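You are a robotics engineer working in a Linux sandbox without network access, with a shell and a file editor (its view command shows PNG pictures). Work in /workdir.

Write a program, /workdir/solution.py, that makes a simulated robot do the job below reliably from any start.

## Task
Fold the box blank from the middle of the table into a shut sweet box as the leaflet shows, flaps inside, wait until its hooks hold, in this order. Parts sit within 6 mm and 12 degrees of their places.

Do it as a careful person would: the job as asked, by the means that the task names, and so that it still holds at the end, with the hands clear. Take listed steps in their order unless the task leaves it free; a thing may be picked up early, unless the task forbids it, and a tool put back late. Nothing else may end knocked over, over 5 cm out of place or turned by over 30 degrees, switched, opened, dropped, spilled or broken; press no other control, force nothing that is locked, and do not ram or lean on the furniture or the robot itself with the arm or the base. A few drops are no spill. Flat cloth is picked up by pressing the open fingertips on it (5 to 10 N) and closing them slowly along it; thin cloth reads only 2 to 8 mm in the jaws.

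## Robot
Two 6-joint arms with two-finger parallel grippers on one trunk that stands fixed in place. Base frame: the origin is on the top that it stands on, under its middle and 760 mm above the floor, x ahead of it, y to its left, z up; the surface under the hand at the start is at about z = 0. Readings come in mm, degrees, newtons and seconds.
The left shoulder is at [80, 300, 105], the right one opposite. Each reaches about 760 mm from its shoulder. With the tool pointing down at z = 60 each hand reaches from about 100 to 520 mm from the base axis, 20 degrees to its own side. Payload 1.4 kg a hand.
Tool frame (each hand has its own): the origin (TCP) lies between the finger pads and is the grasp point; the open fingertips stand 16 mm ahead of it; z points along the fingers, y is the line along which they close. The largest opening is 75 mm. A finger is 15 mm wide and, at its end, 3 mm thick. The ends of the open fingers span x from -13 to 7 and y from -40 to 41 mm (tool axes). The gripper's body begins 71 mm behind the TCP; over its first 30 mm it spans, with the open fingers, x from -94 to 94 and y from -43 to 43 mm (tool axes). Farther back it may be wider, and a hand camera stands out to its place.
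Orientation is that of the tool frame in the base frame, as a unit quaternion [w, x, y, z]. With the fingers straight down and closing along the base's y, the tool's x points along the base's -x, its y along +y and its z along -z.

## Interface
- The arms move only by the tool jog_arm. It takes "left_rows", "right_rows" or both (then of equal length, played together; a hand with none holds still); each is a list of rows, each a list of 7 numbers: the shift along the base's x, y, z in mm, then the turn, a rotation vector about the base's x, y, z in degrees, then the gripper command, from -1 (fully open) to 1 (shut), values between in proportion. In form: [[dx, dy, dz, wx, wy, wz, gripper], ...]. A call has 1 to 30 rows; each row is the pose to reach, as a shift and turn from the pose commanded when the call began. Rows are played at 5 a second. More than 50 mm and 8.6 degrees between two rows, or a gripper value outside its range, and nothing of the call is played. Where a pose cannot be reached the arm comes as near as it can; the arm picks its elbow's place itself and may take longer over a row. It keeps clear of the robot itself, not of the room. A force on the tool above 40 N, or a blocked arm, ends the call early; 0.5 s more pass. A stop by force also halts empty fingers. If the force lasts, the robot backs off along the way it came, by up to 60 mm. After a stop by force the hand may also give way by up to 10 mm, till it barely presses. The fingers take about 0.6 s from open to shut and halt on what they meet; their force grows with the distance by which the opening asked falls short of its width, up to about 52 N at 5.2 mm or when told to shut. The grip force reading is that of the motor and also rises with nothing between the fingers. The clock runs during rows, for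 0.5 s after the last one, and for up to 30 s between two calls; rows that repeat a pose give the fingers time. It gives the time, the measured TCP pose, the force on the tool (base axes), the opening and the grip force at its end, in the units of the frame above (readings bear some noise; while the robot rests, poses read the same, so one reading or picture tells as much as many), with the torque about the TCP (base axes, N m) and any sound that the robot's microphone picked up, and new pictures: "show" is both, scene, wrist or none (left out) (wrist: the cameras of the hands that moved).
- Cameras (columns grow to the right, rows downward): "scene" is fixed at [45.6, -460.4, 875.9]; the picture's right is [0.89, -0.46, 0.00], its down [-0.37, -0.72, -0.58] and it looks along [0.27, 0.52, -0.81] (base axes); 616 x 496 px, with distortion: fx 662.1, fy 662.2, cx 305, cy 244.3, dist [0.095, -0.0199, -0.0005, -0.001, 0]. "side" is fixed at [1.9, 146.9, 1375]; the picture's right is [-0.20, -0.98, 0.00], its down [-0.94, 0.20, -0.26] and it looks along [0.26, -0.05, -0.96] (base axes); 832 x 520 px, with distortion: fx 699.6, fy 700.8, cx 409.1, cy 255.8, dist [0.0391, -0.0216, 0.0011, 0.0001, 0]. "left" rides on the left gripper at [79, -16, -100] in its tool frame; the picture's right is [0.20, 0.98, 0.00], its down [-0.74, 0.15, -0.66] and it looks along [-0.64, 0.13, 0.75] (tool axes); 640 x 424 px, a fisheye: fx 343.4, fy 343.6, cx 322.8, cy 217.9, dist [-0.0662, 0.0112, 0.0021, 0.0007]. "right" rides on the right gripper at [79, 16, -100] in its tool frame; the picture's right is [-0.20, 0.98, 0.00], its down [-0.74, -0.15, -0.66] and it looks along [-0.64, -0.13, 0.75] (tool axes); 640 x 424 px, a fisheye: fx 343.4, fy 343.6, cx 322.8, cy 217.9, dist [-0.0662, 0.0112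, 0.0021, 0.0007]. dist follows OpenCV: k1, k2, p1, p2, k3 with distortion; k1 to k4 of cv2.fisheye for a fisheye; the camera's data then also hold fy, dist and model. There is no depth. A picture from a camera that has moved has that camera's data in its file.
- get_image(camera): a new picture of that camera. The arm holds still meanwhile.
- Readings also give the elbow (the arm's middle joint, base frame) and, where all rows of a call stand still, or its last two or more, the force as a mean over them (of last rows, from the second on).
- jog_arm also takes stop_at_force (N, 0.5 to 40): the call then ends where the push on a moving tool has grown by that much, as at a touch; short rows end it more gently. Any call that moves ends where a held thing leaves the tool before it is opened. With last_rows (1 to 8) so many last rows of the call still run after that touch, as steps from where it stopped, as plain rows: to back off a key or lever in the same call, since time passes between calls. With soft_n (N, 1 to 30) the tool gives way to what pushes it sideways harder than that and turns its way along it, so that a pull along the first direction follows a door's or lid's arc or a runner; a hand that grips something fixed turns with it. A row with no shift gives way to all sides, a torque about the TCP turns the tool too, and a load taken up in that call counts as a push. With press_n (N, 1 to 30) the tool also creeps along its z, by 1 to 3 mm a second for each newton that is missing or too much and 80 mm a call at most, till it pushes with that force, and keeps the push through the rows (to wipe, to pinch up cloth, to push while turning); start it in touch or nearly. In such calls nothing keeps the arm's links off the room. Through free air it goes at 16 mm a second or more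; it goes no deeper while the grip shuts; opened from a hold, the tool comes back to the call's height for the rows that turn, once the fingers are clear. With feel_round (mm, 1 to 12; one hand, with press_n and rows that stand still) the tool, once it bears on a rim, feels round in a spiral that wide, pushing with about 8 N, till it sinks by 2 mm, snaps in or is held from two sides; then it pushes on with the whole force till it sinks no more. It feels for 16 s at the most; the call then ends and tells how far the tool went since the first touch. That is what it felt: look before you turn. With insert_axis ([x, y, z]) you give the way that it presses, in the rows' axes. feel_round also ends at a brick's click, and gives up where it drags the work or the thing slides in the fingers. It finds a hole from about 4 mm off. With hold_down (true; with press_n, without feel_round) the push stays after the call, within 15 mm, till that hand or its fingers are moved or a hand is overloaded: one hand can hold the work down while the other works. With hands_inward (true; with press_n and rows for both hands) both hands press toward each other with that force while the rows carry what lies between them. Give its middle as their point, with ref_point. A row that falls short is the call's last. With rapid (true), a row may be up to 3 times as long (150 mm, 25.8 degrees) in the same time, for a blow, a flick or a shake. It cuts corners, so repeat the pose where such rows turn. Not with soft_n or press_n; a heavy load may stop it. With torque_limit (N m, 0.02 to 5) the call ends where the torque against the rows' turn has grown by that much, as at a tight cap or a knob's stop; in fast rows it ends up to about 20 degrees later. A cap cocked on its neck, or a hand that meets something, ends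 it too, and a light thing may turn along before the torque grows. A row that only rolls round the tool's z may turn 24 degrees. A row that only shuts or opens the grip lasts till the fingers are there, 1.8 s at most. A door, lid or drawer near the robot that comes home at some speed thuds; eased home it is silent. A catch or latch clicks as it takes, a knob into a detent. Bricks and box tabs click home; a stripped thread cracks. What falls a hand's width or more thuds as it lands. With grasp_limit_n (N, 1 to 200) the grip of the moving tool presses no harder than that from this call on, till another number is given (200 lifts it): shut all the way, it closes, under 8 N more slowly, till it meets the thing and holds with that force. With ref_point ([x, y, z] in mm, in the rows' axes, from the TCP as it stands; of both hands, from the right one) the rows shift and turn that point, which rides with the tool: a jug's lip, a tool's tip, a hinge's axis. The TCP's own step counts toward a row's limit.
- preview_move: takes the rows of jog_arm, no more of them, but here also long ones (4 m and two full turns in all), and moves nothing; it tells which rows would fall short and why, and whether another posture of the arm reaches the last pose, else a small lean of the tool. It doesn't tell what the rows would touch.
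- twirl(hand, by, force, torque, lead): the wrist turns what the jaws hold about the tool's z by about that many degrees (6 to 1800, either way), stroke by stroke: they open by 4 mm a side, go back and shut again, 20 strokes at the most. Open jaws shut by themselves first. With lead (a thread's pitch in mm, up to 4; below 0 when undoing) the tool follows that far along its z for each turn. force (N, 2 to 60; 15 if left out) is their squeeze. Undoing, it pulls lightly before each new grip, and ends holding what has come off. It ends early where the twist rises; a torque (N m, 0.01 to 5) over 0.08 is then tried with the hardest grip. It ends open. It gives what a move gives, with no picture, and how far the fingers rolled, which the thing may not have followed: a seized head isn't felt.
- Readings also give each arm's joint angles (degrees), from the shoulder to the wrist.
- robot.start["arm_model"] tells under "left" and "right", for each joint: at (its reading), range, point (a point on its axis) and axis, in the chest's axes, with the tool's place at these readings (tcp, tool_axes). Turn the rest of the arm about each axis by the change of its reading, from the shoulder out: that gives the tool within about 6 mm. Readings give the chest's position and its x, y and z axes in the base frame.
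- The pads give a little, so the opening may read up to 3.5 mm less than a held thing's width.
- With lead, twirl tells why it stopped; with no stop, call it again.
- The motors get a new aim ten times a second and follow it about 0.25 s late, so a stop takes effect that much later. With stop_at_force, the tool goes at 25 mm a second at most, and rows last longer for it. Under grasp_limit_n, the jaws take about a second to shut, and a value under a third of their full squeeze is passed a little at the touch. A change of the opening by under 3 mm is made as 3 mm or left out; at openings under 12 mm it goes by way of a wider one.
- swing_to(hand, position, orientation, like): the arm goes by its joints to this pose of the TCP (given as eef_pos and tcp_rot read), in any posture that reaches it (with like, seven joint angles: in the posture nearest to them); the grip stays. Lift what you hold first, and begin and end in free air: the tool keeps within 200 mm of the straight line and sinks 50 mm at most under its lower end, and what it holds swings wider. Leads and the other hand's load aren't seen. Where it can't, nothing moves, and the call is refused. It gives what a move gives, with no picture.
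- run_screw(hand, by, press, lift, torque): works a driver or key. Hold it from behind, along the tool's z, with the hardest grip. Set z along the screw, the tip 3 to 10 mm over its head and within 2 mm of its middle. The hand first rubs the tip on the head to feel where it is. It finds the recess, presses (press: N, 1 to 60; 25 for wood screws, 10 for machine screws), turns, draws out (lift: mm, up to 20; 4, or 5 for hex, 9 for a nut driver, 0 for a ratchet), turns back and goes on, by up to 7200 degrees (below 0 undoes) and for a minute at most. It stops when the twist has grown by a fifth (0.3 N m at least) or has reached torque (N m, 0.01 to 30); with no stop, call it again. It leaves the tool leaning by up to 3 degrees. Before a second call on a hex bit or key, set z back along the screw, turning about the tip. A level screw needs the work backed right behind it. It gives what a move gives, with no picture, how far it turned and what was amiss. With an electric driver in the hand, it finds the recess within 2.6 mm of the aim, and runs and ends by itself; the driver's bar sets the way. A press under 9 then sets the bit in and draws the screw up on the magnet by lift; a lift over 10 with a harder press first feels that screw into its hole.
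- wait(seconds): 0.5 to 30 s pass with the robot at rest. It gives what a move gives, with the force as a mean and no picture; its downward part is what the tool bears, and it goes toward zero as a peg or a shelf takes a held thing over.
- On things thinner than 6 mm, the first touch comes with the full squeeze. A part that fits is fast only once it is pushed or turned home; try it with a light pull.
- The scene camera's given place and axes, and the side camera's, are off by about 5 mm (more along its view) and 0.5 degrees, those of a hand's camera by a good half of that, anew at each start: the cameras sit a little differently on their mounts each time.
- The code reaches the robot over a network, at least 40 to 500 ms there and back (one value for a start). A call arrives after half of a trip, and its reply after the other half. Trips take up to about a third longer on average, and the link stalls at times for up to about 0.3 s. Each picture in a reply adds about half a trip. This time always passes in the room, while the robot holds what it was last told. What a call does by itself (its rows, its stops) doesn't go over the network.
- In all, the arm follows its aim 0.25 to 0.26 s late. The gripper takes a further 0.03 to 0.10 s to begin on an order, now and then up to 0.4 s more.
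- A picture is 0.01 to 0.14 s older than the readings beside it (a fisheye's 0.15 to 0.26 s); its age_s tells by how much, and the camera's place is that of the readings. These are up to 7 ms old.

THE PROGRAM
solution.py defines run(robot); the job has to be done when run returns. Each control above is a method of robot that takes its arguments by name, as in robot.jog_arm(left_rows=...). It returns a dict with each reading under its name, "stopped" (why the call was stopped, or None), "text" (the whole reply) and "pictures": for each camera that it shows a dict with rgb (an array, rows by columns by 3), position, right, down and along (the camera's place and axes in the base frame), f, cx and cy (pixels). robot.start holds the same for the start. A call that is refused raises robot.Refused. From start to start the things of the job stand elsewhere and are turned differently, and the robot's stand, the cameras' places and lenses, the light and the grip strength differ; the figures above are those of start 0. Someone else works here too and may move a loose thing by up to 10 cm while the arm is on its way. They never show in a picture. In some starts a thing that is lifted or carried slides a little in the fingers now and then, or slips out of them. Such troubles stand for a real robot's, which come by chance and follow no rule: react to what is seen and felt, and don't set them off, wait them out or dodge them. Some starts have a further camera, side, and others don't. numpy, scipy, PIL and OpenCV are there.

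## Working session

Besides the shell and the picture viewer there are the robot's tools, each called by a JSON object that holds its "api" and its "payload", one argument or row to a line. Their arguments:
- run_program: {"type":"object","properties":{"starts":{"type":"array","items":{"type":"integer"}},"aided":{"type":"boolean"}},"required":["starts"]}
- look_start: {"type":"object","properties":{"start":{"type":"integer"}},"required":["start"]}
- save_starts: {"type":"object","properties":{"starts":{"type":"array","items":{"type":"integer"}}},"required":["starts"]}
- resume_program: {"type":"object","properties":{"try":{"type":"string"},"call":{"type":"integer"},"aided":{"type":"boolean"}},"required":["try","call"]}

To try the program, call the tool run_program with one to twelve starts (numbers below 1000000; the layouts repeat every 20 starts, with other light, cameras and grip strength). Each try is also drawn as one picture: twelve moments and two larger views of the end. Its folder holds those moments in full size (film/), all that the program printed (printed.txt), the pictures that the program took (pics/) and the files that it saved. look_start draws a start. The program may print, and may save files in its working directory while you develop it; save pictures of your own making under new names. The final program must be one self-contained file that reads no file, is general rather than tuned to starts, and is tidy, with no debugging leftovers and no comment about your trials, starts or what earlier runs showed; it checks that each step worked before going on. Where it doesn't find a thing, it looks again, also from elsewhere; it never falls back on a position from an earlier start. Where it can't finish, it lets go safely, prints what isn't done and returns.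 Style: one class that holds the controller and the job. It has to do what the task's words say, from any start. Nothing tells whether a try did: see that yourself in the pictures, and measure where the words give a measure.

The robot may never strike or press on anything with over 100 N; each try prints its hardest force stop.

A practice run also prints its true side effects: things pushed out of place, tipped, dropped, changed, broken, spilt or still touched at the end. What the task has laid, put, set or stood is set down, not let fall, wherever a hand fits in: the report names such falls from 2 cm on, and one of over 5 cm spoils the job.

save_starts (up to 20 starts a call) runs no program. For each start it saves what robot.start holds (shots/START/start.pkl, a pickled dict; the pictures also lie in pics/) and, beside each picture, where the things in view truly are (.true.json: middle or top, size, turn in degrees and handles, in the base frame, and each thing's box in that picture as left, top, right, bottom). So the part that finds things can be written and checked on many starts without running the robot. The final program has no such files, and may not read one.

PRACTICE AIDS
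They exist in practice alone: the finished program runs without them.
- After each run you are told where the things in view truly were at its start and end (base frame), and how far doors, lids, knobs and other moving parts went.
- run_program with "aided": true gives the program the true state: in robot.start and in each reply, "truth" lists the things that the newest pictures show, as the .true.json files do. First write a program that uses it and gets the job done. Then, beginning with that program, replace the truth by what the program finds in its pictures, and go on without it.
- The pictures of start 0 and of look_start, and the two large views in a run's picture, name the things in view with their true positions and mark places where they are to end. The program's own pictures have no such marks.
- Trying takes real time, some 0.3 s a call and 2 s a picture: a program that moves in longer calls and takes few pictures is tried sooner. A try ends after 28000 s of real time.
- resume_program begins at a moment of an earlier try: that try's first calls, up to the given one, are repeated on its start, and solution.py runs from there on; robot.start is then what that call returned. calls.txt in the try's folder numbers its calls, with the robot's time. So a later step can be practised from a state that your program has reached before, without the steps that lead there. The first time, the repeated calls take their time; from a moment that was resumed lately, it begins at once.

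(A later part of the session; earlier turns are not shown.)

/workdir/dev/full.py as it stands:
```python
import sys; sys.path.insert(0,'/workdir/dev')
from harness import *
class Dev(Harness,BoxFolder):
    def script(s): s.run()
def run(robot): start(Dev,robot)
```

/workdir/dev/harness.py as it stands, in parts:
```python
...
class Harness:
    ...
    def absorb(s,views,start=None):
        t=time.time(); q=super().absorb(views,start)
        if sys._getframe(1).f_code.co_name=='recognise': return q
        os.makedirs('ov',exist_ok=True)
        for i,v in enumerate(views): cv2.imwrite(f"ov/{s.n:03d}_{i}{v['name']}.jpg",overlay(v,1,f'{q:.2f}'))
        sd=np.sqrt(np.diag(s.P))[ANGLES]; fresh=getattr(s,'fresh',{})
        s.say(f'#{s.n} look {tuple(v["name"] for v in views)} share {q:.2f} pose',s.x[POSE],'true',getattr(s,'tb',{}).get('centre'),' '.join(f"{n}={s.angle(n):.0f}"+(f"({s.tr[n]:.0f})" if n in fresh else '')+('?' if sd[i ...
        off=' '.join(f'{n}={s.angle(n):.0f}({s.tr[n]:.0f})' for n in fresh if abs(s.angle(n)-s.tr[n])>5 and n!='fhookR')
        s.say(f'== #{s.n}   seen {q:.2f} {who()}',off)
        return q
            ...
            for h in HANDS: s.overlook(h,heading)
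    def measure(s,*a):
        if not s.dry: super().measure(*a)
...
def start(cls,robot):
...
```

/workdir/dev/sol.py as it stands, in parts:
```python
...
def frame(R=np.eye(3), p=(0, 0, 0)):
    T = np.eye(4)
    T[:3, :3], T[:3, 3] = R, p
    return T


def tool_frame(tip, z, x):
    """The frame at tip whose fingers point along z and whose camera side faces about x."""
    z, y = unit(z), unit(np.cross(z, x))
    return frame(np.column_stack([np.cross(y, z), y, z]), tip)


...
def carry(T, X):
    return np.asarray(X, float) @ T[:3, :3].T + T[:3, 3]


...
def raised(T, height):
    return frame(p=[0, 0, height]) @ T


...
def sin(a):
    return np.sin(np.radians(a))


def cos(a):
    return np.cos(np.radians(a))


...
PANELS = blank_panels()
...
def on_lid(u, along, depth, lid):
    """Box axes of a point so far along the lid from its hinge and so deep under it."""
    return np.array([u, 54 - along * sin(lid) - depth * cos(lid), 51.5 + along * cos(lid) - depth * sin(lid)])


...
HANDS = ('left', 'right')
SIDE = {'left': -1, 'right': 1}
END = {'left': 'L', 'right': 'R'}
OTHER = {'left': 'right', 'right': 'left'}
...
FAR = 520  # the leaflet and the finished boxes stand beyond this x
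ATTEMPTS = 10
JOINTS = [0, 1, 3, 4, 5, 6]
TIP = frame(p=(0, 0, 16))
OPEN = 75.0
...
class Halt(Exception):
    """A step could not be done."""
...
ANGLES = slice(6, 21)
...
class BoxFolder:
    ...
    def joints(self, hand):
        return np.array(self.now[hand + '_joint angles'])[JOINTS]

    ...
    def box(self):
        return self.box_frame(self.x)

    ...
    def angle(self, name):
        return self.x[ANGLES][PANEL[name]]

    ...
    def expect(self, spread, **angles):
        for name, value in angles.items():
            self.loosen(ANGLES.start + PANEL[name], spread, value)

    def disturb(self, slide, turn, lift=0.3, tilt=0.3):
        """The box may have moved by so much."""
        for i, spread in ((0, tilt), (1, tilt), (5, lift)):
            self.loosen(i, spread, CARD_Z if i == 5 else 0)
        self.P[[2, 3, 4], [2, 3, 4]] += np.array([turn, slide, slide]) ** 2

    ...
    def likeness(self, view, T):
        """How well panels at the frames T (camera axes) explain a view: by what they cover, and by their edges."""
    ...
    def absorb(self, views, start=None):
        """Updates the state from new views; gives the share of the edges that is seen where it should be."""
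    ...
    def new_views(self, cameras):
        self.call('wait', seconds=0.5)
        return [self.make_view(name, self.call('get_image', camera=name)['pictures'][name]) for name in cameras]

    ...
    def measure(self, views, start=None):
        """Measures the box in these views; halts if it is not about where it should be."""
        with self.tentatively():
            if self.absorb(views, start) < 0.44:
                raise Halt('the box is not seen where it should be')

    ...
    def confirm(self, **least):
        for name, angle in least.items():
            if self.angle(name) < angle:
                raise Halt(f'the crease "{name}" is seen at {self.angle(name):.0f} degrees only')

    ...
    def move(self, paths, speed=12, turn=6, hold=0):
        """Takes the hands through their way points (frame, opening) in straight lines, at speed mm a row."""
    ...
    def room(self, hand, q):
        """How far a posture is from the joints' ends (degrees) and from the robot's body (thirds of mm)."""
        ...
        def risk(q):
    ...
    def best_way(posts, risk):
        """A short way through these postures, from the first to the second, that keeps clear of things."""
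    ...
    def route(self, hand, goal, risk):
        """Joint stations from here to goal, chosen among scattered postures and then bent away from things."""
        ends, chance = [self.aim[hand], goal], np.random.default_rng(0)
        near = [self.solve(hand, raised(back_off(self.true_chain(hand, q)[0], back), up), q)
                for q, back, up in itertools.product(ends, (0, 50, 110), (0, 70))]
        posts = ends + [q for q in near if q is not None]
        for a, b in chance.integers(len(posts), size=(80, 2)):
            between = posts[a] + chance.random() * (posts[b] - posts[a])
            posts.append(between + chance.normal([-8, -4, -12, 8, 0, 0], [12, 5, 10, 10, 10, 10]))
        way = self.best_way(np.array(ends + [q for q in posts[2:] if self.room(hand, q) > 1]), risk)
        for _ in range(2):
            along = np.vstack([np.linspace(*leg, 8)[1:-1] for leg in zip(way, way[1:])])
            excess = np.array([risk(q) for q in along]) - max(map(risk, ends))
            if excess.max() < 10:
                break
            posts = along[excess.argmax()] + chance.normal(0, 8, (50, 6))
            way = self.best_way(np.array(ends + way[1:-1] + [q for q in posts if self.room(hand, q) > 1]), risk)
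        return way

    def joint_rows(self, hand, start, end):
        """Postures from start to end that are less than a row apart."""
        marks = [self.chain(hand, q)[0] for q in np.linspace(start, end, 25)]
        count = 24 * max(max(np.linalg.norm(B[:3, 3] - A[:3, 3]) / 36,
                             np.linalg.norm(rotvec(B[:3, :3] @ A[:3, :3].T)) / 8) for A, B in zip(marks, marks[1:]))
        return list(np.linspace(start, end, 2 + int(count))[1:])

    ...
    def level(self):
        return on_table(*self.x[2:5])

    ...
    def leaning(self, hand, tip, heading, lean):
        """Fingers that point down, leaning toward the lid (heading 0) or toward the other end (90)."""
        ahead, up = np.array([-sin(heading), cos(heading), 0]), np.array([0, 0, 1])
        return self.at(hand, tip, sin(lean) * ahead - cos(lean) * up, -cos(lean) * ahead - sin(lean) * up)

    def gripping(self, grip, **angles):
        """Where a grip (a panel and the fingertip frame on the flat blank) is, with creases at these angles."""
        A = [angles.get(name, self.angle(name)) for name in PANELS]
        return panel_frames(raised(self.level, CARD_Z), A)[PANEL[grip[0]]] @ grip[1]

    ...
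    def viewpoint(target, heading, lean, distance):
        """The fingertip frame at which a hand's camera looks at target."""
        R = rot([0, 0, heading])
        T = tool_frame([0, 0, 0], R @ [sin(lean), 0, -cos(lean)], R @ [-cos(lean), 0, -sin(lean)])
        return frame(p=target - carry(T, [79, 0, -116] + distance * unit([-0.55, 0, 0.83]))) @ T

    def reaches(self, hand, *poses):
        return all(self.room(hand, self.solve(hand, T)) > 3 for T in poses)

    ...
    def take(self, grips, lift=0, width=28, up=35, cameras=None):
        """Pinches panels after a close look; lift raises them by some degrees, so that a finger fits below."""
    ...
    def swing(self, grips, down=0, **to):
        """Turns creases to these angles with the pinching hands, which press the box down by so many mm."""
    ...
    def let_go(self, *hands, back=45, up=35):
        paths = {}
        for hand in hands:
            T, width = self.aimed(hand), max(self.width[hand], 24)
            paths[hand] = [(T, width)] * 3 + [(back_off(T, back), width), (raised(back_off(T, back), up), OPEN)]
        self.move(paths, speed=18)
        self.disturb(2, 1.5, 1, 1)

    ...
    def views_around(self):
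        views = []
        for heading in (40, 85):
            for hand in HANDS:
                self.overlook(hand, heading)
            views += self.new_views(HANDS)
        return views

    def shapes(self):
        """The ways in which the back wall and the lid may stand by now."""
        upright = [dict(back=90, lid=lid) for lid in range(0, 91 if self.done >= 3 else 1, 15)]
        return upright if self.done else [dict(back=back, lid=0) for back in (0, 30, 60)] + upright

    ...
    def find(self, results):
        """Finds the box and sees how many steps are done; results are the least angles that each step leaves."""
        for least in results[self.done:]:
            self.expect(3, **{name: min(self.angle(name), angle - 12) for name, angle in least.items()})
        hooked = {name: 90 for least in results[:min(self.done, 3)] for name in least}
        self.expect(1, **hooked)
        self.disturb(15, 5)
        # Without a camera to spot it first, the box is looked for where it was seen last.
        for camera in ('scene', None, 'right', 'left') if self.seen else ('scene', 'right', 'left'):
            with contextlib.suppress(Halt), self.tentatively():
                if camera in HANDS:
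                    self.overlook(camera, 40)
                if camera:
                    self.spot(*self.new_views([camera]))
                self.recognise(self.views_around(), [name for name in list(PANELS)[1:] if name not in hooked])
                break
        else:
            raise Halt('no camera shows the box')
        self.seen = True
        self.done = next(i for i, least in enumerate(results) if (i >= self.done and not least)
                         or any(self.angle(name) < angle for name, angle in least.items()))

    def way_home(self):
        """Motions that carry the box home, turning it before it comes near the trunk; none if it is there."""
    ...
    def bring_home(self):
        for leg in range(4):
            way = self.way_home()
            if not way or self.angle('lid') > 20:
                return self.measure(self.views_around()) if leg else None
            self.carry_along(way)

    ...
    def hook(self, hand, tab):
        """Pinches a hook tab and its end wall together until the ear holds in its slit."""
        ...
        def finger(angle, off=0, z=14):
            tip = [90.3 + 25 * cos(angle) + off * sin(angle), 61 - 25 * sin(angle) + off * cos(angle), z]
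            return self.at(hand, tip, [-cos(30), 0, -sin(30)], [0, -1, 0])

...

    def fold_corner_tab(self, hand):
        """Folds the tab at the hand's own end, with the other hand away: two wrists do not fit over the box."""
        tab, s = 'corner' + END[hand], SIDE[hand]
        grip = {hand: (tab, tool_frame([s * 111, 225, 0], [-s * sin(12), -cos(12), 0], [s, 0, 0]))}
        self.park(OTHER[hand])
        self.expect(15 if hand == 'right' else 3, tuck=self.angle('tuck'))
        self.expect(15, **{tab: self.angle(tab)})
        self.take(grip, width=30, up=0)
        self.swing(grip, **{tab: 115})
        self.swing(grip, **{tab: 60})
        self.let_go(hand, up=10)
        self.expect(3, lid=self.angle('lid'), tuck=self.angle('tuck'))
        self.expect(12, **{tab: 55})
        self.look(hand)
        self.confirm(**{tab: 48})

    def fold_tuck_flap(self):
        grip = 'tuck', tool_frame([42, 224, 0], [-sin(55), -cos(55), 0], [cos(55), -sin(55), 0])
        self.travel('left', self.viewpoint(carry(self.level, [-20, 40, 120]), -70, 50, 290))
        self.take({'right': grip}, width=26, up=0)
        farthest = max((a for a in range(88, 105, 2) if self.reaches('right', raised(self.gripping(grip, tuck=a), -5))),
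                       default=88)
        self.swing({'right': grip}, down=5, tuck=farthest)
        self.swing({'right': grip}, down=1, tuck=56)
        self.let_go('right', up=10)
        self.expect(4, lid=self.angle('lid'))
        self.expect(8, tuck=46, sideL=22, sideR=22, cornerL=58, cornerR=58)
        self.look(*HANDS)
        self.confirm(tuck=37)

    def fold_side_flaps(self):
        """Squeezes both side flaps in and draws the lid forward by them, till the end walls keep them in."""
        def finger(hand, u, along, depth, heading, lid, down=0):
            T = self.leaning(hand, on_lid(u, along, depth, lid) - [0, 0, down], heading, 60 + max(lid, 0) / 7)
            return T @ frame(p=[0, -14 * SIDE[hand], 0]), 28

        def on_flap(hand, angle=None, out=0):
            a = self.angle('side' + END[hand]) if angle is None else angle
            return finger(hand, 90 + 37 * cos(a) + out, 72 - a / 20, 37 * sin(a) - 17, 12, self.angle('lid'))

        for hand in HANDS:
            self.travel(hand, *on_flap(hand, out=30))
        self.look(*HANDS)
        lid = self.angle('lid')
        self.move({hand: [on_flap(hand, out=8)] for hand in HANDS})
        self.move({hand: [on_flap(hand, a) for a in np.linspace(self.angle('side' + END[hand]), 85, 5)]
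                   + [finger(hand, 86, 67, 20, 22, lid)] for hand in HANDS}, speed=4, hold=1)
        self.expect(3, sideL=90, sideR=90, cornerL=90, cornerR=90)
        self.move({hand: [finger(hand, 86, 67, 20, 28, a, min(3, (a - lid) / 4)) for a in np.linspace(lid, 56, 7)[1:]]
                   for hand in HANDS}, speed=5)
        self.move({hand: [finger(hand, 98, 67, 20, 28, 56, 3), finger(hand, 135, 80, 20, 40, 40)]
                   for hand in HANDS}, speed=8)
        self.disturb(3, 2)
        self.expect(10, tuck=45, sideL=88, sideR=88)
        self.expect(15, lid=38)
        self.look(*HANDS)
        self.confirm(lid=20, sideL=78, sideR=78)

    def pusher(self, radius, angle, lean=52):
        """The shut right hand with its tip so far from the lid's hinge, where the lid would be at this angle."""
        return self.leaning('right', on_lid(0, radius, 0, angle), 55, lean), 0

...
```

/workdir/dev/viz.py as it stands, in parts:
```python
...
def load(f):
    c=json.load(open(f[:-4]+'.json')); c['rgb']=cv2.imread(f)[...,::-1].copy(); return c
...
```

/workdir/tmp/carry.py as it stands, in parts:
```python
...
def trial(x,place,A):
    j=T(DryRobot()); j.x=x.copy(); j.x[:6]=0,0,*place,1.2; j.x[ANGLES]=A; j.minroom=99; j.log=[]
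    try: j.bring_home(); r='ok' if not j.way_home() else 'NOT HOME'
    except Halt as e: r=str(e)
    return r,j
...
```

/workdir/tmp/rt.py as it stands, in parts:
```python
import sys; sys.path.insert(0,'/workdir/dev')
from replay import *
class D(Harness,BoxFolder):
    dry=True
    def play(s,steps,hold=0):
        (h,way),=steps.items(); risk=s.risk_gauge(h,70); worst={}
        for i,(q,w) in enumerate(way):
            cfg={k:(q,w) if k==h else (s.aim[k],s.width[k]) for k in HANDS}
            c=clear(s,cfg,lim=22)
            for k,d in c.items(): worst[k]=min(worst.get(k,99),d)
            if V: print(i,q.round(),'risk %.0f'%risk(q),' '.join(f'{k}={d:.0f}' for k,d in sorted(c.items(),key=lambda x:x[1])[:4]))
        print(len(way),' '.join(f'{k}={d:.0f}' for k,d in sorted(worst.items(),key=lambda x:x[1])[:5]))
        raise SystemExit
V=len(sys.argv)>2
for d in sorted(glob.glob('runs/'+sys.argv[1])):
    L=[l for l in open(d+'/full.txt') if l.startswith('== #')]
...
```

```bash
cd /workdir; python - <<'E'
s=open('dev/sol.py').read()
old=s[s.index("        for _ in range(2):\n            along"):s.index("        return way\n")]
new='''        for _ in range(2):
            along = np.array([way[0]] + [q for leg in zip(way, way[1:]) for q in self.joint_rows(hand, *leg)])
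            risks = np.array([risk(q) for q in along])
            excess = risks - np.maximum(np.minimum.accumulate(risks), np.minimum.accumulate(risks[::-1])[::-1])
            if excess.max() < 10:
                break
            posts = along[excess.argmax()] + chance.normal(0, 8, (50, 6))
            way = self.best_way(np.array(ends + way[1:-1] + [q for q in posts if self.room(hand, q) > 1]), risk)
'''
s=s.replace(old,new)
open('dev/sol.py','w').write(s)
E
time python tmp/rt.py '0[45][463]*' | sed 's/l\.[a-z]*\/[a-zA-Z]*=-*[0-9]* *//g';  python tmp/rt.py '053_start47286' v | sed 's/l\.[a-z]*\/[a-zA-Z]*=-*[0-9]* *//g' | tail -14
```

```text
043_start108 166 [-90.6 271.4  -9.2] 23 
043_start114 167 [-93.4 269.3 -10.2] 20 r.f/sideR=15
043_start217 166 [-90.5 270.3  -5.8] 22 
043_start218 166 [-92.6 272.1  -9.8] 20 r.f/sideR=15
044_start108 138 [-91.6 271.   -9.9] 20 
044_start114 138 [-92.1 270.8 -12.6] 20 
044_start213 138 [-94.  276.  -15.5] 21 r.f/sideR=15
044_start218 138 [-93.  276.1 -10.9] 20 r.f/sideR=15
044_start219 138 [-91.4 272.5  -8.4] 20 
044_start301 138 [-91.9 276.9 -12.7] 20 
044_start306 138 [-90.9 272.9 -14.8] 20 r.f/sideR=15
044_start315 138 [-92.6 270.2 -14. ] 21 
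046_start502 150 [-93.6 264.3  -8.3] 20 
046_start505 208 [-91.1 270.7 -10.2] 20 
046_start509 140 [-88.1 277.2 -11. ] 19 
046_start511 179 [-90.2 275.   -8.8] 20 r.f/sideR=15 
046_start514 200 [-91.5 268.9  -8.1] 20 r.f/sideR=15
046_start517 140 [-90.6 270.9   0.5] 22 
053_start47286 140 [-94.3 270.8 -11.7] 23 
053_start61930 140 [-89.6 274.6  -8. ] 23 
10 [ 23. -10. 121.  72.  98.  56.] risk 0 
11 [ 25. -12. 120.  75. 105.  60.] risk 0 
12 [ 27. -14. 120.  77. 111.  65.] risk 0 
13 [ 31. -16. 120.  74. 112.  63.] risk 0 
14 [ 35. -18. 121.  71. 113.  62.] risk 0 
15 [ 38. -21. 121.  68. 115.  60.] risk 0 
16 [ 42. -23. 122.  65. 116.  58.] risk 0 
17 [ 46. -26. 122.  61. 117.  56.] risk 0 
18 [ 49. -28. 123.  58. 119.  55.] risk 0 
19 [ 53. -30. 123.  55. 120.  53.] risk 0 
20 [ 59. -26. 128.  51. 127.  57.] risk 0 
21 [ 65. -21. 132.  47. 133.  60.] risk 0 
22 [ 70. -17. 136.  43. 140.  64.] risk 0 
23 
real	0m58.793s
user	0m58.820s
sys	0m0.072s
```

```bash
cd /workdir; python - <<'E'
s=open('dev/sol.py').read()
old=s[s.index("        def on_flap(hand, angle=None, out=0):"):s.index("        self.move({hand: [finger(hand, 86, 67, 20, 28, a,")]
new='''        def on_flap(hand, angle=None, out=0):
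            """A flap that lies flat is drawn along the finger: pushed on its edge, it would shift the box."""
            a = self.angle('side' + END[hand]) if angle is None else angle
            draw = max(45 - a, 0) * DRAW
            return finger(hand, 90 + 37 * cos(a) + out, 72 - a / 20 - draw / 2, 37 * sin(a) - 17 - draw, 12,
                          self.angle('lid'))

        for hand in HANDS:
            self.travel(hand, *on_flap(hand, out=30))
        self.look(*HANDS)
        self.move({hand: [on_flap(hand, out=8)] for hand in HANDS})
        self.move({hand: [on_flap(hand, a) for a in np.linspace(self.angle('side' + END[hand]), 85, 5)]
                   for hand in HANDS}, speed=4)
        self.disturb(6, 3, 1, 1)
        self.expect(3, lid=self.angle('lid'), tuck=45)
        self.expect(12, sideL=88, sideR=88, cornerL=89, cornerR=89)
        self.look(*HANDS)
        lid = self.angle('lid')
        self.move({hand: [finger(hand, 86, 67, 20, 22, lid)] for hand in HANDS}, speed=4, hold=1)
'''
s=s.replace(old,new).replace("ATTEMPTS = 10\n","ATTEMPTS = 10\nDRAW = 0.0\n")
open('dev/sol.py','w').write(s)
E
cat > tmp/probe2.py <<'E'
import sys; sys.path.insert(0,'/workdir/dev')
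from harness import *
import sol; sol.DRAW=0.0
class Dev(Harness,BoxFolder):
    once=True; skip=True
    def script(s):
        now=dict(s.robot.start); s.__dict__.update(pickle.load(open('/workdir/tmp/again_052_start47286/st/after236.pkl','rb'))); s.now.update(now); s.n=236
        s.fold_side_flaps()
    def travel(s,*a):
        if not s.skip: super().travel(*a)
    def look(s,*a):
        if s.skip: s.skip=False
        else: super().look(*a)
def run(robot): start(Dev,robot)
E
cp tmp/probe2.py solution.py
```

```text
(no output)
```

{"api": "resume_program", "payload": {
  "try": "052_start47286",
  "call": 236,
  "aided": true
}}

```text
start 47286: the program ran to its end; ended at 480 s after 11 calls; force stops 0; side effects: none; picture: runs/055_start47286/film.png
truly, at the start (base frame, mm): box blank middle [290.0, -10.0, 1.0], turned -81.0 degrees; far front hook tab middle [426.0, 342.0, 26.0], turned to 20.0 degrees (shut 90.0, open 0.0); far lid corner tab middle [359.0, 224.0, 14.0], turned to 16.0 degrees (shut 90.0, open 0.0); far front hook tab middle [355.0, 400.0, 12.0], turned to -0.0 degrees (shut 90.0, open 0.0); far end wall middle [478.0, 396.0, 25.0], turned to 22.0 degrees (shut 90.0, open 0.0); front wall middle [342.0, 408.0, 20.0], turned to 13.0 degrees (shut 90.0, open 0.0); mobile phone middle [311.0, -378.0, 5.0], turned -93.0 degrees; near lid corner tab middle [343.0, 399.0, 3.0], turned to 0.0 degrees (shut 90.0, open 0.0); near lid corner tab middle [334.0, 395.0, 2.0], turned to 0.0 degrees (shut 90.0, open 0.0); near lid corner tab middle [337.0, 410.0, 4.0], turned to 0.0 degrees (shut 90.0, open 0.0); far lid side flap middle [367.0, 161.0, 11.0], turned to 33.9 degrees (shut 90.0, open 0.0); near lid corner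 tab middle [300.0, 392.0, 1.0], turned to 0.0 degrees (shut 90.0, open 0.0); tuck flap middle [256.0, 210.0, 9.0], turned to 34.0 degrees (shut 90.0, open 0.0); box blank middle [392.0, 468.0, 16.0], turned -130.0 degrees; near lid side flap middle [603.0, -261.0, 139.0], turned to 88.7 degrees (shut 90.0, open 0.0); front wall middle [322.0, 462.0, 14.0], turned to -0.0 degrees (shut 90.0, open 0.0)
truly, at the end (base frame, mm): box blank middle [254.0, -18.0, 1.0], turned -177.0 degrees; far lid corner tab middle [229.0, -106.0, 115.0], turned to 88.1 degrees (shut 90.0, open 0.0); near lid corner tab middle [220.0, 66.0, 115.0], turned to 88.1 degrees (shut 90.0, open 0.0); near lid side flap middle [256.0, 69.0, 81.0], turned to 88.3 degrees (shut 90.0, open 0.0); far lid side flap middle [265.0, -105.0, 81.0], turned to 88.3 degrees (shut 90.0, open 0.0); near end wall middle [249.0, 71.0, 25.0], turned to 89.6 degrees (shut 90.0, open 0.0); far end wall middle [259.0, -107.0, 25.0], turned to 89.7 degrees (shut 90.0, open 0.0); far front hook tab middle [222.0, -111.0, 24.0], turned to 88.8 degrees (shut 90.0, open 0.0); near front hook tab middle [213.0, 70.0, 24.0], turned to 88.7 degrees (shut 90.0, open 0.0); near back hook tab middle [286.0, 74.0, 23.0], turned to 88.5 degrees (shut 90.0, open 0.0); far back hook tab middle [295.0, -107.0, 23.0], turned to 88.7 degrees (shut 90.0, open 0.0); tuck flap middle [227.0, -20.0, 134.0], turned to 49.9 degrees (shut 90.0, open 0.0); lid middle [275.0, -17.0, 92.0], turned to 38.4 degrees (shut 90.0, open 0.0); front wall middle [200.0, -21.0, 26.0], turned to 89.5 degrees (shut 90.0, open 0.0); back wall middle [308.0, -15.0, 26.0], turned to 90.1 degrees (shut 90.0, open 0.0); mobile phone middle [311.0, -378.0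, 5.0], turned -93.0 degrees
truly, parts that move: far front hook tab turns from 90 (shut) to 0 (open) degrees: 20 at the start, 20 to 20 on the way, 20 at the end; far lid corner tab turns from 90 (shut) to 0 (open) degrees: 16 at the start, 16 to 95.4 on the way, 88.1 at the end; far front hook tab turns from 90 (shut) to 0 (open) degrees: -0 at the start, -0 to -0 on the way, -0 at the end; far end wall turns from 90 (shut) to 0 (open) degrees: 22 at the start, 22 to 89.7 on the way, 89.7 at the end; front wall turns from 90 (shut) to 0 (open) degrees: 13 at the start, 13 to 13 on the way, 13 at the end; near lid corner tab turns from 90 (shut) to 0 (open) degrees: 0 at the start, 0 to 0 on the way, 0 at the end; near lid corner tab turns from 90 (shut) to 0 (open) degrees: 0 at the start, 0 to 0 on the way, 0 at the end; near lid corner tab turns from 90 (shut) to 0 (open) degrees: 0 at the start, 0 to 0 on the way, 0 at the end
```

```bash
cd /workdir; d=$(ls -d runs/*_start47286 | tail -1); grep -v '^      |' $d/full.txt | sed -E 's/_run_code:88.//; s/(f|b)hook[RL]=[0-9()]+ //g; s/(end[RL]|front|back)=[0-9()]+ //g' | cut -c1-240; sed -i 's/sol.DRAW=0.0/sol.DRAW=0.4/' solution.py
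```

```text
== #237 t=464 fold_side_flaps:1156 253 -13 1 y-89 t0 sideR=28 sideL=15 cornerR=64 cornerL=55 lid=-11 tuck=50 front=90
    > heard: thud
== #238 t=468 fold_side_flaps:1157 255 -18 1 y-88 t0 sideR=90 sideL=80 cornerR=90 cornerL=80 tuck=46
#241 look ('left', 'right') share 0.83 pose [ -0.   -0.4 -88.3 269.4 -17.5   1.8] true [255.0, -18.0, 1.0] lid=-12(-10) tuck=43(46) sideR=91(90) cornerR=88(90)? sideL=80(80) cornerL=88(81)? 0.7s
== #241   seen 0.83 fold_side_flaps:1162 cornerL=88(81)
    > heard: thud, thud
== #242 t=472 fold_side_flaps:1164 255 -18 1 y-88 t1 sideL=97 sideR=95 cornerR=95 cornerL=97
== #243 t=476 fold_side_flaps:1165 255 -18 1 y-87 t0 sideL=94 cornerL=94 lid=40 tuck=50
    > heard: thud, thud, thud, thud
== #244 t=478 fold_side_flaps:1167 254 -18 1 y-87 t0 cornerR=88 cornerL=88 sideL=88 sideR=88
#247 look ('left', 'right') share 0.66 pose [  0.    0.3 -87.5 269.2 -18.6   1.1] true [254.0, -18.0, 1.0] lid=39(38) tuck=50(50) sideR=89(88) cornerR=92(88) sideL=90(88) cornerL=92(88) 1.5s
== #247   seen 0.66 fold_side_flaps:1172 
== END sideR=88 sideL=88 cornerR=88 cornerL=88 lid=38 tuck=50 front=90
```

{"api": "resume_program", "payload": {
  "try": "052_start47286",
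  "call": 236,
  "aided": true
}}

```text
start 47286: the program ran to its end; ended at 481 s after 11 calls; force stops 0; side effects: none; picture: runs/056_start47286/film.png
truly, at the start (base frame, mm): box blank middle [290.0, -10.0, 1.0], turned -81.0 degrees; far front hook tab middle [426.0, 342.0, 26.0], turned to 20.0 degrees (shut 90.0, open 0.0); far lid corner tab middle [359.0, 224.0, 14.0], turned to 16.0 degrees (shut 90.0, open 0.0); far front hook tab middle [355.0, 400.0, 12.0], turned to -0.0 degrees (shut 90.0, open 0.0); far end wall middle [478.0, 396.0, 25.0], turned to 22.0 degrees (shut 90.0, open 0.0); front wall middle [342.0, 408.0, 20.0], turned to 13.0 degrees (shut 90.0, open 0.0); mobile phone middle [311.0, -378.0, 5.0], turned -93.0 degrees; near lid corner tab middle [343.0, 399.0, 3.0], turned to 0.0 degrees (shut 90.0, open 0.0); near lid corner tab middle [334.0, 395.0, 2.0], turned to 0.0 degrees (shut 90.0, open 0.0); near lid corner tab middle [337.0, 410.0, 4.0], turned to 0.0 degrees (shut 90.0, open 0.0); far lid side flap middle [367.0, 161.0, 11.0], turned to 33.9 degrees (shut 90.0, open 0.0); near lid corner tab middle [300.0, 392.0, 1.0], turned to 0.0 degrees (shut 90.0, open 0.0); tuck flap middle [256.0, 210.0, 9.0], turned to 34.0 degrees (shut 90.0, open 0.0); box blank middle [392.0, 468.0, 16.0], turned -130.0 degrees; near lid side flap middle [603.0, -261.0, 139.0], turned to 88.7 degrees (shut 90.0, open 0.0); front wall middle [322.0, 462.0, 14.0], turned to -0.0 degrees (shut 90.0, open 0.0)
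truly, at the end (base frame, mm): box blank middle [250.0, -22.0, 1.0], turned -175.0 degrees; far lid corner tab middle [232.0, -110.0, 120.0], turned to 88.0 degrees (shut 90.0, open 0.0); near lid side flap middle [251.0, 66.0, 84.0], turned to 88.3 degrees (shut 90.0, open 0.0); far lid side flap middle [266.0, -108.0, 84.0], turned to 88.3 degrees (shut 90.0, open 0.0); near lid corner tab middle [217.0, 62.0, 120.0], turned to 88.0 degrees (shut 90.0, open 0.0); near end wall middle [243.0, 67.0, 25.0], turned to 89.6 degrees (shut 90.0, open 0.0); far end wall middle [258.0, -111.0, 25.0], turned to 89.7 degrees (shut 90.0, open 0.0); far front hook tab middle [222.0, -115.0, 24.0], turned to 88.8 degrees (shut 90.0, open 0.0); near front hook tab middle [206.0, 65.0, 24.0], turned to 88.7 degrees (shut 90.0, open 0.0); near back hook tab middle [279.0, 72.0, 23.0], turned to 88.5 degrees (shut 90.0, open 0.0); far back hook tab middle [295.0, -109.0, 23.0], turned to 88.7 degrees (shut 90.0, open 0.0); tuck flap middle [228.0, -24.0, 138.0], turned to 48.6 degrees (shut 90.0, open 0.0); lid middle [273.0, -20.0, 94.0], turned to 35.4 degrees (shut 90.0, open 0.0); front wall middle [196.0, -27.0, 26.0], turned to 89.5 degrees (shut 90.0, open 0.0); back wall middle [304.0, -17.0, 26.0], turned to 90.1 degrees (shut 90.0, open 0.0); mobile phone middle [311.0, -378.0, 5.0], turned -93.0 degrees
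truly, parts that move: far front hook tab turns from 90 (shut) to 0 (open) degrees: 20 at the start, 20 to 20 on the way, 20 at the end; far lid corner tab turns from 90 (shut) to 0 (open) degrees: 16 at the start, 16 to 103.6 on the way, 88 at the end; far front hook tab turns from 90 (shut) to 0 (open) degrees: -0 at the start, -0 to -0 on the way, -0 at the end; far end wall turns from 90 (shut) to 0 (open) degrees: 22 at the start, 22 to 89.7 on the way, 89.7 at the end; front wall turns from 90 (shut) to 0 (open) degrees: 13 at the start, 13 to 13 on the way, 13 at the end; near lid corner tab turns from 90 (shut) to 0 (open) degrees: 0 at the start, 0 to 0 on the way, 0 at the end; near lid corner tab turns from 90 (shut) to 0 (open) degrees: 0 at the start, 0 to 0 on the way, 0 at the end; near lid corner tab turns from 90 (shut) to 0 (open) degrees: 0 at the start, 0 to 0 on the way, 0 at the end
```

```bash
cd /workdir; cp dev/sol_v7.py solution.py; d=$(ls -d runs/*_start47286 | tail -1); grep -v '^      |' $d/full.txt | sed -E 's/_run_code:88.//; s/(f|b)hook[RL]=[0-9()]+ //g; s/(end[RL]|front|back)=[0-9()]+ //g' | cut -c1-240
```

```text
== #237 t=464 fold_side_flaps:1156 253 -13 1 y-89 t0 sideR=28 sideL=15 cornerR=64 cornerL=55 lid=-11 tuck=50 front=90
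    > heard: thud, thud
== #238 t=469 fold_side_flaps:1157 252 -26 1 y-87 t0 sideR=101 sideL=67 cornerR=104 cornerL=70
#241 look ('left', 'right') share 0.72 pose [ -0.1  -0.3 -87.2 267.  -19.5   1.4] true [252.0, -25.0, 1.0] lid=-11(-10) tuck=45(48) sideR=92(99) cornerR=89(102)? sideL=81(70) cornerL=89(72)? 0.8s
== #241   seen 0.72 fold_side_flaps:1162 sideR=92(99) sideL=81(70) cornerR=89(102) cornerL=89(72)
    > heard: thud, thud
== #242 t=473 fold_side_flaps:1164 251 -22 1 y-86 t0 sideL=92 cornerL=91 tuck=48
    > heard: thud
== #243 t=477 fold_side_flaps:1165 251 -23 1 y-85 t0 sideR=96 cornerR=101 lid=37
    > heard: thud, thud
== #244 t=479 fold_side_flaps:1167 250 -22 1 y-85 t0 cornerR=88 sideL=88 sideR=88 cornerL=88
#247 look ('left', 'right') share 0.63 pose [  0.1   0.2 -85.7 265.8 -21.5   1.1] true [250.0, -22.0, 1.0] lid=36(35) tuck=48(49) sideR=90(88) cornerR=91(88) sideL=91(88) cornerL=93(88)? 1.7s
== #247   seen 0.63 fold_side_flaps:1172 
== END sideR=88 sideL=88 cornerR=88 cornerL=88 lid=35 tuck=49 front=90
```

```bash
cd /workdir; python - <<'E'
import cv2,numpy as np
ims=[cv2.imread(f'runs/{r}_start47286/ov/241_{k}.jpg') for r in('055','056') for k in('0left','1right')]
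cv2.imwrite('tmp/m.png',np.vstack([np.hstack(ims[:2]),np.hstack(ims[2:])]))
E
```

```text
(no output)
```

View /workdir/tmp/m.png

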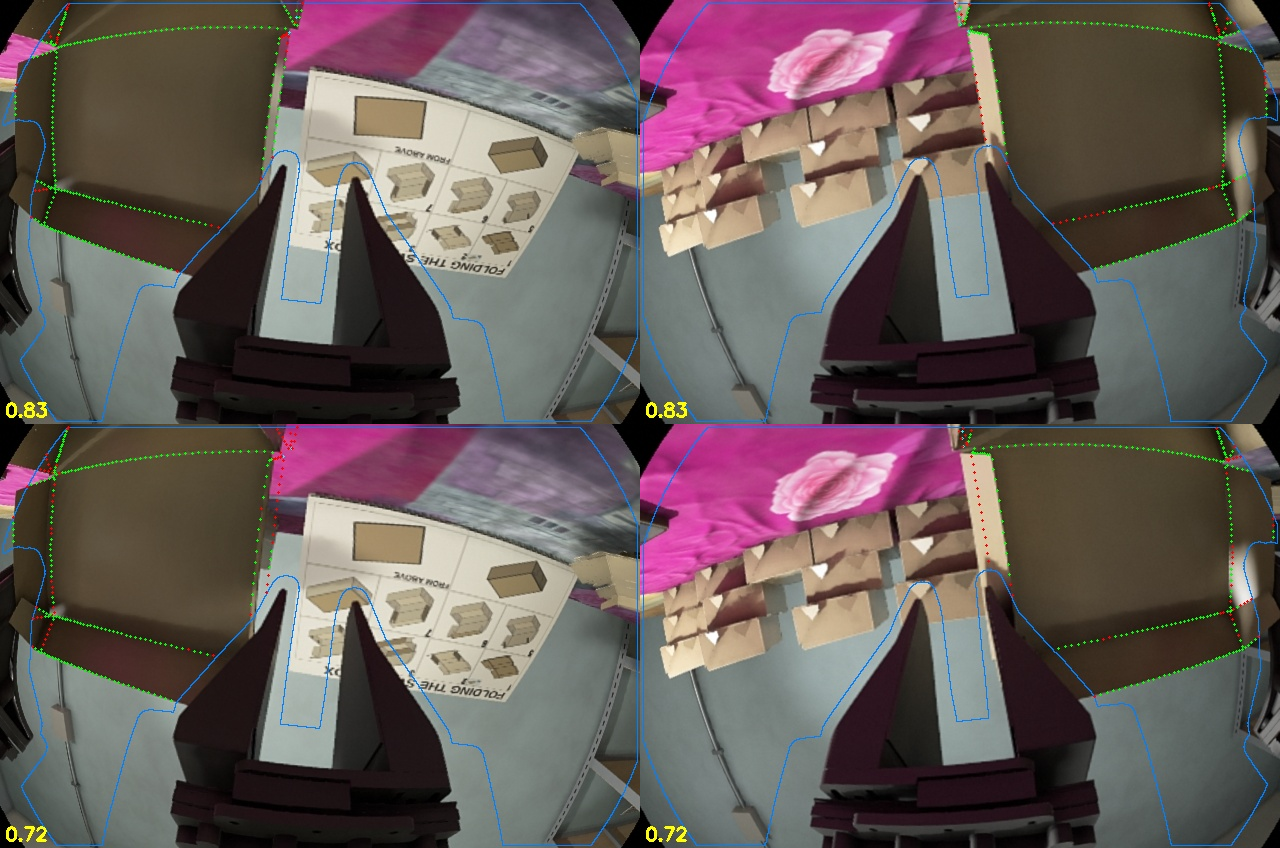

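```bash
cd /workdir; python - <<'E'
s=open('dev/sol.py').read()
s=s.replace("DRAW = 0.0\n","")
old=s[s.index("    def fold_tuck_flap(self):"):s.index("    def pusher(self")]
new='''    def take_tuck_flap(self):
        """Pinches the tuck flap with the right hand, while the left one watches; gives the grip."""
        grip = 'tuck', tool_frame([42, 224, 0], [-sin(55), -cos(55), 0], [cos(55), -sin(55), 0])
        self.watch_lid('left')
        self.take({'right': grip}, width=26, up=0)
        return grip

    def fold_tuck_flap(self):
        grip = self.take_tuck_flap()
        farthest = max((a for a in range(88, 105, 2) if self.reaches('right', raised(self.gripping(grip, tuck=a), -5))),
                       default=88)
        self.swing({'right': grip}, down=5, tuck=farthest)
        self.swing({'right': grip}, down=1, tuck=56)
        self.let_go('right', up=10)
        self.expect(4, lid=self.angle('lid'))
        self.expect(8, tuck=46, sideL=22, sideR=22, cornerL=58, cornerR=58)
        self.look(*HANDS)
        self.confirm(tuck=37)

    def reopen_lid(self):
        """Bends the lid back upright, for a side flap cannot pass its end wall while the lid leans forward."""
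        grip = self.take_tuck_flap()
        self.swing({'right': grip}, down=4, lid=-22)
        self.swing({'right': grip}, down=1, lid=-3)
        self.let_go('right', up=10)
        self.disturb(5, 3)
        self.expect(8, lid=0, tuck=self.angle('tuck'))
        self.expect(15, sideL=50, sideR=50, cornerL=60, cornerR=60)
        self.measure(self.views_around())
        if self.angle('lid') > UPRIGHT:
            raise Halt('the lid does not stay upright')

    def look_between_fingers(self):
        """Measures the box while the side flaps rest on the fingers; it may have slid to one side between them."""
        self.disturb(8, 3, 1, 1)
        self.expect(3, lid=self.angle('lid'), tuck=45)
        self.expect(12, sideL=95, sideR=95, cornerL=95, cornerR=95)
        views, x, P, tried = self.new_views(HANDS), self.x, self.P, []
        for slide in (-14, -7, 0, 7, 14):
            start = x.copy()
            start[3:5] += slide * self.level[:2, 0]
            start[ANGLES] += [slide * (name in ('sideR', 'cornerR')) - slide * (name in ('sideL', 'cornerL'))
                              for name in PANELS]
            self.absorb(views, start)
            tried.append((sum(self.likeness(view, view['panels']) for view in views), self.x))
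            self.x, self.P, self.views = x, P, []
        self.measure(views, max(tried, key=lambda trial: trial[0])[1])

    def fold_side_flaps(self):
        """Squeezes both side flaps in and draws the lid forward by them, till the end walls keep them in."""
        def finger(hand, u, along, depth, heading, lid, down=0):
            T = self.leaning(hand, on_lid(u, along, depth, lid) - [0, 0, down], heading, 60 + max(lid, 0) / 7)
            return T @ frame(p=[0, -14 * SIDE[hand], 0]), 28

        def on_flap(hand, angle=None, out=0):
            a = self.angle('side' + END[hand]) if angle is None else angle
            return finger(hand, 90 + 37 * cos(a) + out, 72 - a / 20, 37 * sin(a) - 17, 12, self.angle('lid'))

        def squeezing(hand):
            return finger(hand, 86, 67, 20, 22, self.angle('lid'))

        if self.angle('lid') > UPRIGHT:
            self.reopen_lid()
            self.bring_home()
        for hand in HANDS:
            self.travel(hand, *on_flap(hand, out=30))
        self.look(*HANDS)
        self.move({hand: [on_flap(hand, out=8)] for hand in HANDS})
        self.move({hand: [on_flap(hand, a) for a in np.linspace(self.angle('side' + END[hand]), 85, 5)]
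                   + [squeezing(hand)] for hand in HANDS}, speed=4, hold=1)
        for _ in range(3):
            self.look_between_fingers()
            self.move({hand: [squeezing(hand)] for hand in HANDS}, speed=4, hold=1)
            if min(self.angle('sideL'), self.angle('sideR')) > 88:
                break
        self.confirm(sideL=80, sideR=80)
        self.expect(3, sideL=90, sideR=90, cornerL=90, cornerR=90)
        lid = self.angle('lid')
        self.move({hand: [finger(hand, 86, 67, 20, 28, a, min(3, (a - lid) / 4)) for a in np.linspace(lid, 56, 7)[1:]]
                   for hand in HANDS}, speed=5)
        self.move({hand: [finger(hand, 98, 67, 20, 28, 56, 3), finger(hand, 135, 80, 20, 40, 40)]
                   for hand in HANDS}, speed=8)
        self.disturb(3, 2)
        self.expect(10, tuck=45)
        self.expect(20, lid=36, sideL=85, sideR=85)
        self.look(*HANDS)
        self.confirm(lid=20, sideL=78, sideR=78)

'''
s=s.replace(old,new)
old=s[s.index("    def fold_corner_tab(self, hand):"):s.index("        self.swing(grip, **{tab: 115})")]
new='''    def watch_lid(self, hand):
        """Takes a hand's camera to where it sees the lid from that hand's own end."""
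        self.travel(hand, self.viewpoint(carry(self.level, [20 * SIDE[hand], 40, 120]), 70 * SIDE[hand], 50, 290))

    def fold_corner_tab(self, hand):
        """Folds the tab at the hand's own end, while the other hand watches: two wrists do not fit over the box."""
        tab, s = 'corner' + END[hand], SIDE[hand]
        grip = {hand: (tab, tool_frame([s * 111, 225, 0], [-s * sin(12), -cos(12), 0], [s, 0, 0]))}
        self.watch_lid(OTHER[hand])
        self.expect(3, lid=self.angle('lid'))
        self.expect(15, **{name: self.angle(name) for name in ('tuck', tab, 'side' + END[hand])})
        self.take(grip, width=30, up=0, cameras=HANDS)
'''
s=s.replace(old,new)
s=s.replace("""        self.expect(12, **{tab: 55})
        self.look(hand)""","""        self.expect(12, **{tab: 55})
        self.look(*HANDS)""")
s=s.replace("ATTEMPTS = 10\n","UPRIGHT = 10  # the lid's angle up to which the side flaps clear the end walls\nATTEMPTS = 10\n")
s=s.replace("self.angle('lid') > 20:","self.angle('lid') > UPRIGHT:")
open('dev/sol.py','w').write(s)
E
sed -i 's/^import sol; sol.DRAW.*//' tmp/probe2.py; cat tmp/dry.py; cp dev/full.py solution.py; python tmp/dry.py 2>&1 | grep -n -E 'corner|tuck_flap|watch|side_fl|HALT|Error|Could|shut\.' | cut -c1-190; cp dev/sol_v7.py solution.py
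```

```text
import sys; sys.path.insert(0,'dev'); sys.path.insert(0,'.')
from harness import *
import solution
j=solution.Dev(DryRobot()); j.dry=True; j.frames=[]
try: j.script()
except Halt as e: print('HALT',e)
except SystemExit: pass
print('time',j.time); pickle.dump(j.frames,open('tmp/frames.pkl','wb'))
25:24 raise_walls:998/raise_back:1018 r rows 6 margin 22 l.f/table=-3 l.f/floor=-1 l.f/endL=1 r.f/sideR=2 r.f/cornerR=5 r.rack/cornerR=5
26:25 raise_walls:998/raise_back:1019 r rows 1 margin 41 l.f/table=-3 l.f/floor=-1 r.f/sideR=-0 l.f/endL=1 r.rack/cornerR=5 r.f/cornerR=5
28:27 raise_walls:998/raise_back:1022 r rows 1 margin 25 l.f/table=-3 l.f/floor=-1 l.f/endL=1 r.f/sideR=2 l.f/sideL=6 r.rack/cornerR=9 r.f/cornerR=9
29:28 raise_walls:998/raise_back:1025 l rows 7 margin 47 l.f/endL=-0 l.f/floor=5 l.f/table=6 l.f/sideL=7 r.f/sideR=7 r.rack/cornerR=11 r.f/cornerR=11
30:29 hook:1038/travel:753 l rows 2 margin 39 r.f/sideR=7 r.rack/cornerR=11 r.f/cornerR=11
31:30 raise_walls:999/hook:1041 l rows 7 margin 33 r.f/sideR=7 r.rack/cornerR=11 r.f/cornerR=11 l.rack/cornerL=11
32:31 raise_walls:999/hook:1042 l rows 6 margin 34 l.f/endL=-1 l.rack/endL=1 l.f/bhookL=2 l.f/cornerL=3 r.f/sideR=7 l.rack/cornerL=9 l.f/sideL=10
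33:32 raise_walls:999/hook:1043 l rows 10 margin 33 l.f/bhookL=3 l.f/cornerL=3 r.f/sideR=7 l.f/endL=9 l.rack/endL=10 l.rack/cornerL=10 l.f/sideL=10
41:40 hook_end:1104/wipe_front_tab:1067 l rows 10 margin 25 l.rack/cornerL=-1 l.f/endL=-1 r.f/front=-0 l.f/fhookL=0 r.rack/front=5 l.rack/sideL=10 l.f/front=10
42:41 hook_end:1104/wipe_front_tab:1069 l rows 8 margin 27 r.f/front=-0 l.rack/cornerL=2 l.cam/PILE=3 l.f/endL=5 r.rack/front=5 l.f/fhookL=7
55:54 hook_end:1104/wipe_front_tab:1067 r rows 10 margin 24 l.f/front=-0 r.f/fhookR=2 l.rack/front=5 r.f/endR=8 r.f/front=11 r.rack/cornerR=12
70:69 watch_lid:1112/travel:753 l rows 5 margin 40 
72:71 fold_corner_tab:1121/take:809 r rows 5 margin 25 r.f/sideR=12
73:72 fold_corner_tab:1121/take:810 r rows 2 margin 36 r.f/cornerR=-0 r.f/sideR=12
74:73 fold_corner_tab:1122/swing:818 r rows 18 margin 28 r.f/cornerR=-1 r.f/tuck=9 r.f/sideR=12
75:74 fold_corner_tab:1123/swing:818 r rows 10 margin 30 r.f/cornerR=-1 r.f/tuck=10
76:75 fold_corner_tab:1124/let_go:827 r rows 8 margin 25 r.f/cornerR=12
77:76 watch_lid:1112/travel:753 r rows 8 margin 26 
79:78 fold_corner_tab:1121/take:809 l rows 5 margin 27 l.f/sideL=9
80:79 fold_corner_tab:1121/take:810 l rows 2 margin 38 l.f/cornerL=-0 l.f/sideL=8
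81:80 fold_corner_tab:1122/swing:818 l rows 14 margin 26 l.f/cornerL=-1 l.f/sideL=9 l.f/tuck=9
82:81 fold_corner_tab:1123/swing:818 l rows 10 margin 28 l.f/cornerL=-1 l.f/tuck=10
83:82 fold_corner_tab:1124/let_go:827 l rows 8 margin 24 l.f/sideL=9 l.f/cornerL=12
84:83 watch_lid:1112/travel:753 l rows 8 margin 27 
86:85 take_tuck_flap:1134/take:809 r rows 5 margin 46 r.f/cornerR=8 r.f/lid=10
87:86 take_tuck_flap:1134/take:810 r rows 2 margin 46 r.f/tuck=-0 r.f/cornerR=6 r.rack/cornerR=6 r.rack/tuck=7 r.f/lid=8
88:87 fold_tuck_flap:1141/swing:818 r rows 10 margin 3 r.f/tuck=-4 r.rack/cornerR=3 r.f/cornerR=3 r.f/lid=5 r.rack/tuck=6
89:88 fold_tuck_flap:1142/swing:818 r rows 6 margin 7 r.f/tuck=-1 r.f/cornerR=5 r.rack/cornerR=5 r.rack/tuck=7 r.f/lid=7
90:89 fold_tuck_flap:1143/let_go:827 r rows 8 margin 28 r.f/cornerR=8 r.f/lid=9 r.f/tuck=11
91:90 fold_side_flaps:1195/travel:753 l rows 13 margin 30 
92:91 fold_side_flaps:1195/travel:753 r rows 17 margin 28 
93:92 fold_side_flaps:1197 lr rows 2 margin 28 l.f/sideL=10 r.f/sideR=10
94:93 fold_side_flaps:1198 lr rows 18 margin 30 l.f/cornerL=-4 r.f/cornerR=-4 l.f/sideL=-2 r.f/sideR=-2 l.rack/cornerL=8
105:  File "/workdir/dev/sol.py", line 1201, in fold_side_flaps
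114:TypeError: 'NoneType' object is not subscriptable
```

```bash
cd /workdir; python - <<'E'
s=open('dev/sol.py').read()
s=s.replace("ATTEMPTS = 10\n","HOOKED, FLAPS_IN = 3, 7  # so many steps are done when all hooks hold, and when the side flaps are in\nATTEMPTS = 10\n")
s=s.replace("91 if self.done >= 3 else 1","91 if self.done >= HOOKED else 1").replace("min(self.done, 3)","min(self.done, HOOKED)")
s=s.replace("""        self.seen = True
""","""        self.seen = True
        # Once the lid is well down, the end walls hide the side flaps and keep them in.
        if self.done >= FLAPS_IN and self.angle('lid') > 45:
            self.expect(1, sideL=88, sideR=88, cornerL=88, cornerR=88)
""")
open('dev/sol.py','w').write(s)
h=open('dev/harness.py').read()
h=h.replace("=='recognise': return q"," in('recognise','look_between_fingers'): return q")
h=h.replace("    def measure(s,*a):","    def look_between_fingers(s):\n        if s.dry: return s.expect(3,sideL=95,sideR=95)\n        super().look_between_fingers()\n    def measure(s,*a):")
open('dev/harness.py','w').write(h)
E
cat > tmp/probe3.py <<'E'
import sys; sys.path.insert(0,'/workdir/dev')
from harness import *
STATEFILE='/workdir/tmp/again_052_start47286/st/after243.pkl'
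class Dev(Harness,BoxFolder):
    def script(s):
        now=dict(s.robot.start); s.__dict__.update(pickle.load(open(STATEFILE,'rb'))); s.now.update(now); s.n=0
        s.aim={h:s.joints(h) for h in HANDS}; s.width={h:OPEN for h in HANDS}
        s.run()
def run(robot): start(Dev,robot)
E
cat > tmp/lg.sh <<'E'
#!/bin/bash
d=$(ls -d /workdir/runs/*_start$1 | tail -1); grep -v -E '^      \||heard' $d/full.txt | grep -E "${2:-.}" | sed -E 's/_run_code:88.//; s/(f|b)hook[RL]=[0-9()]+ ?//g; s/(end[RL]|front|back)=[0-9()]+ ?//g; s/:[0-9]+//g' | cut -c1-200
E
chmod +x tmp/lg.sh
cp dev/full.py solution.py; python tmp/dry.py 2>&1 | tail -3 | cut -c1-190; cp tmp/probe3.py solution.py
```

```text
Could not shut the lid: the crease "lid" is seen at 85 degrees only.
== #0 HALT step 9: the crease "lid" is seen at 85 degrees only
time 338.50000000000057
```

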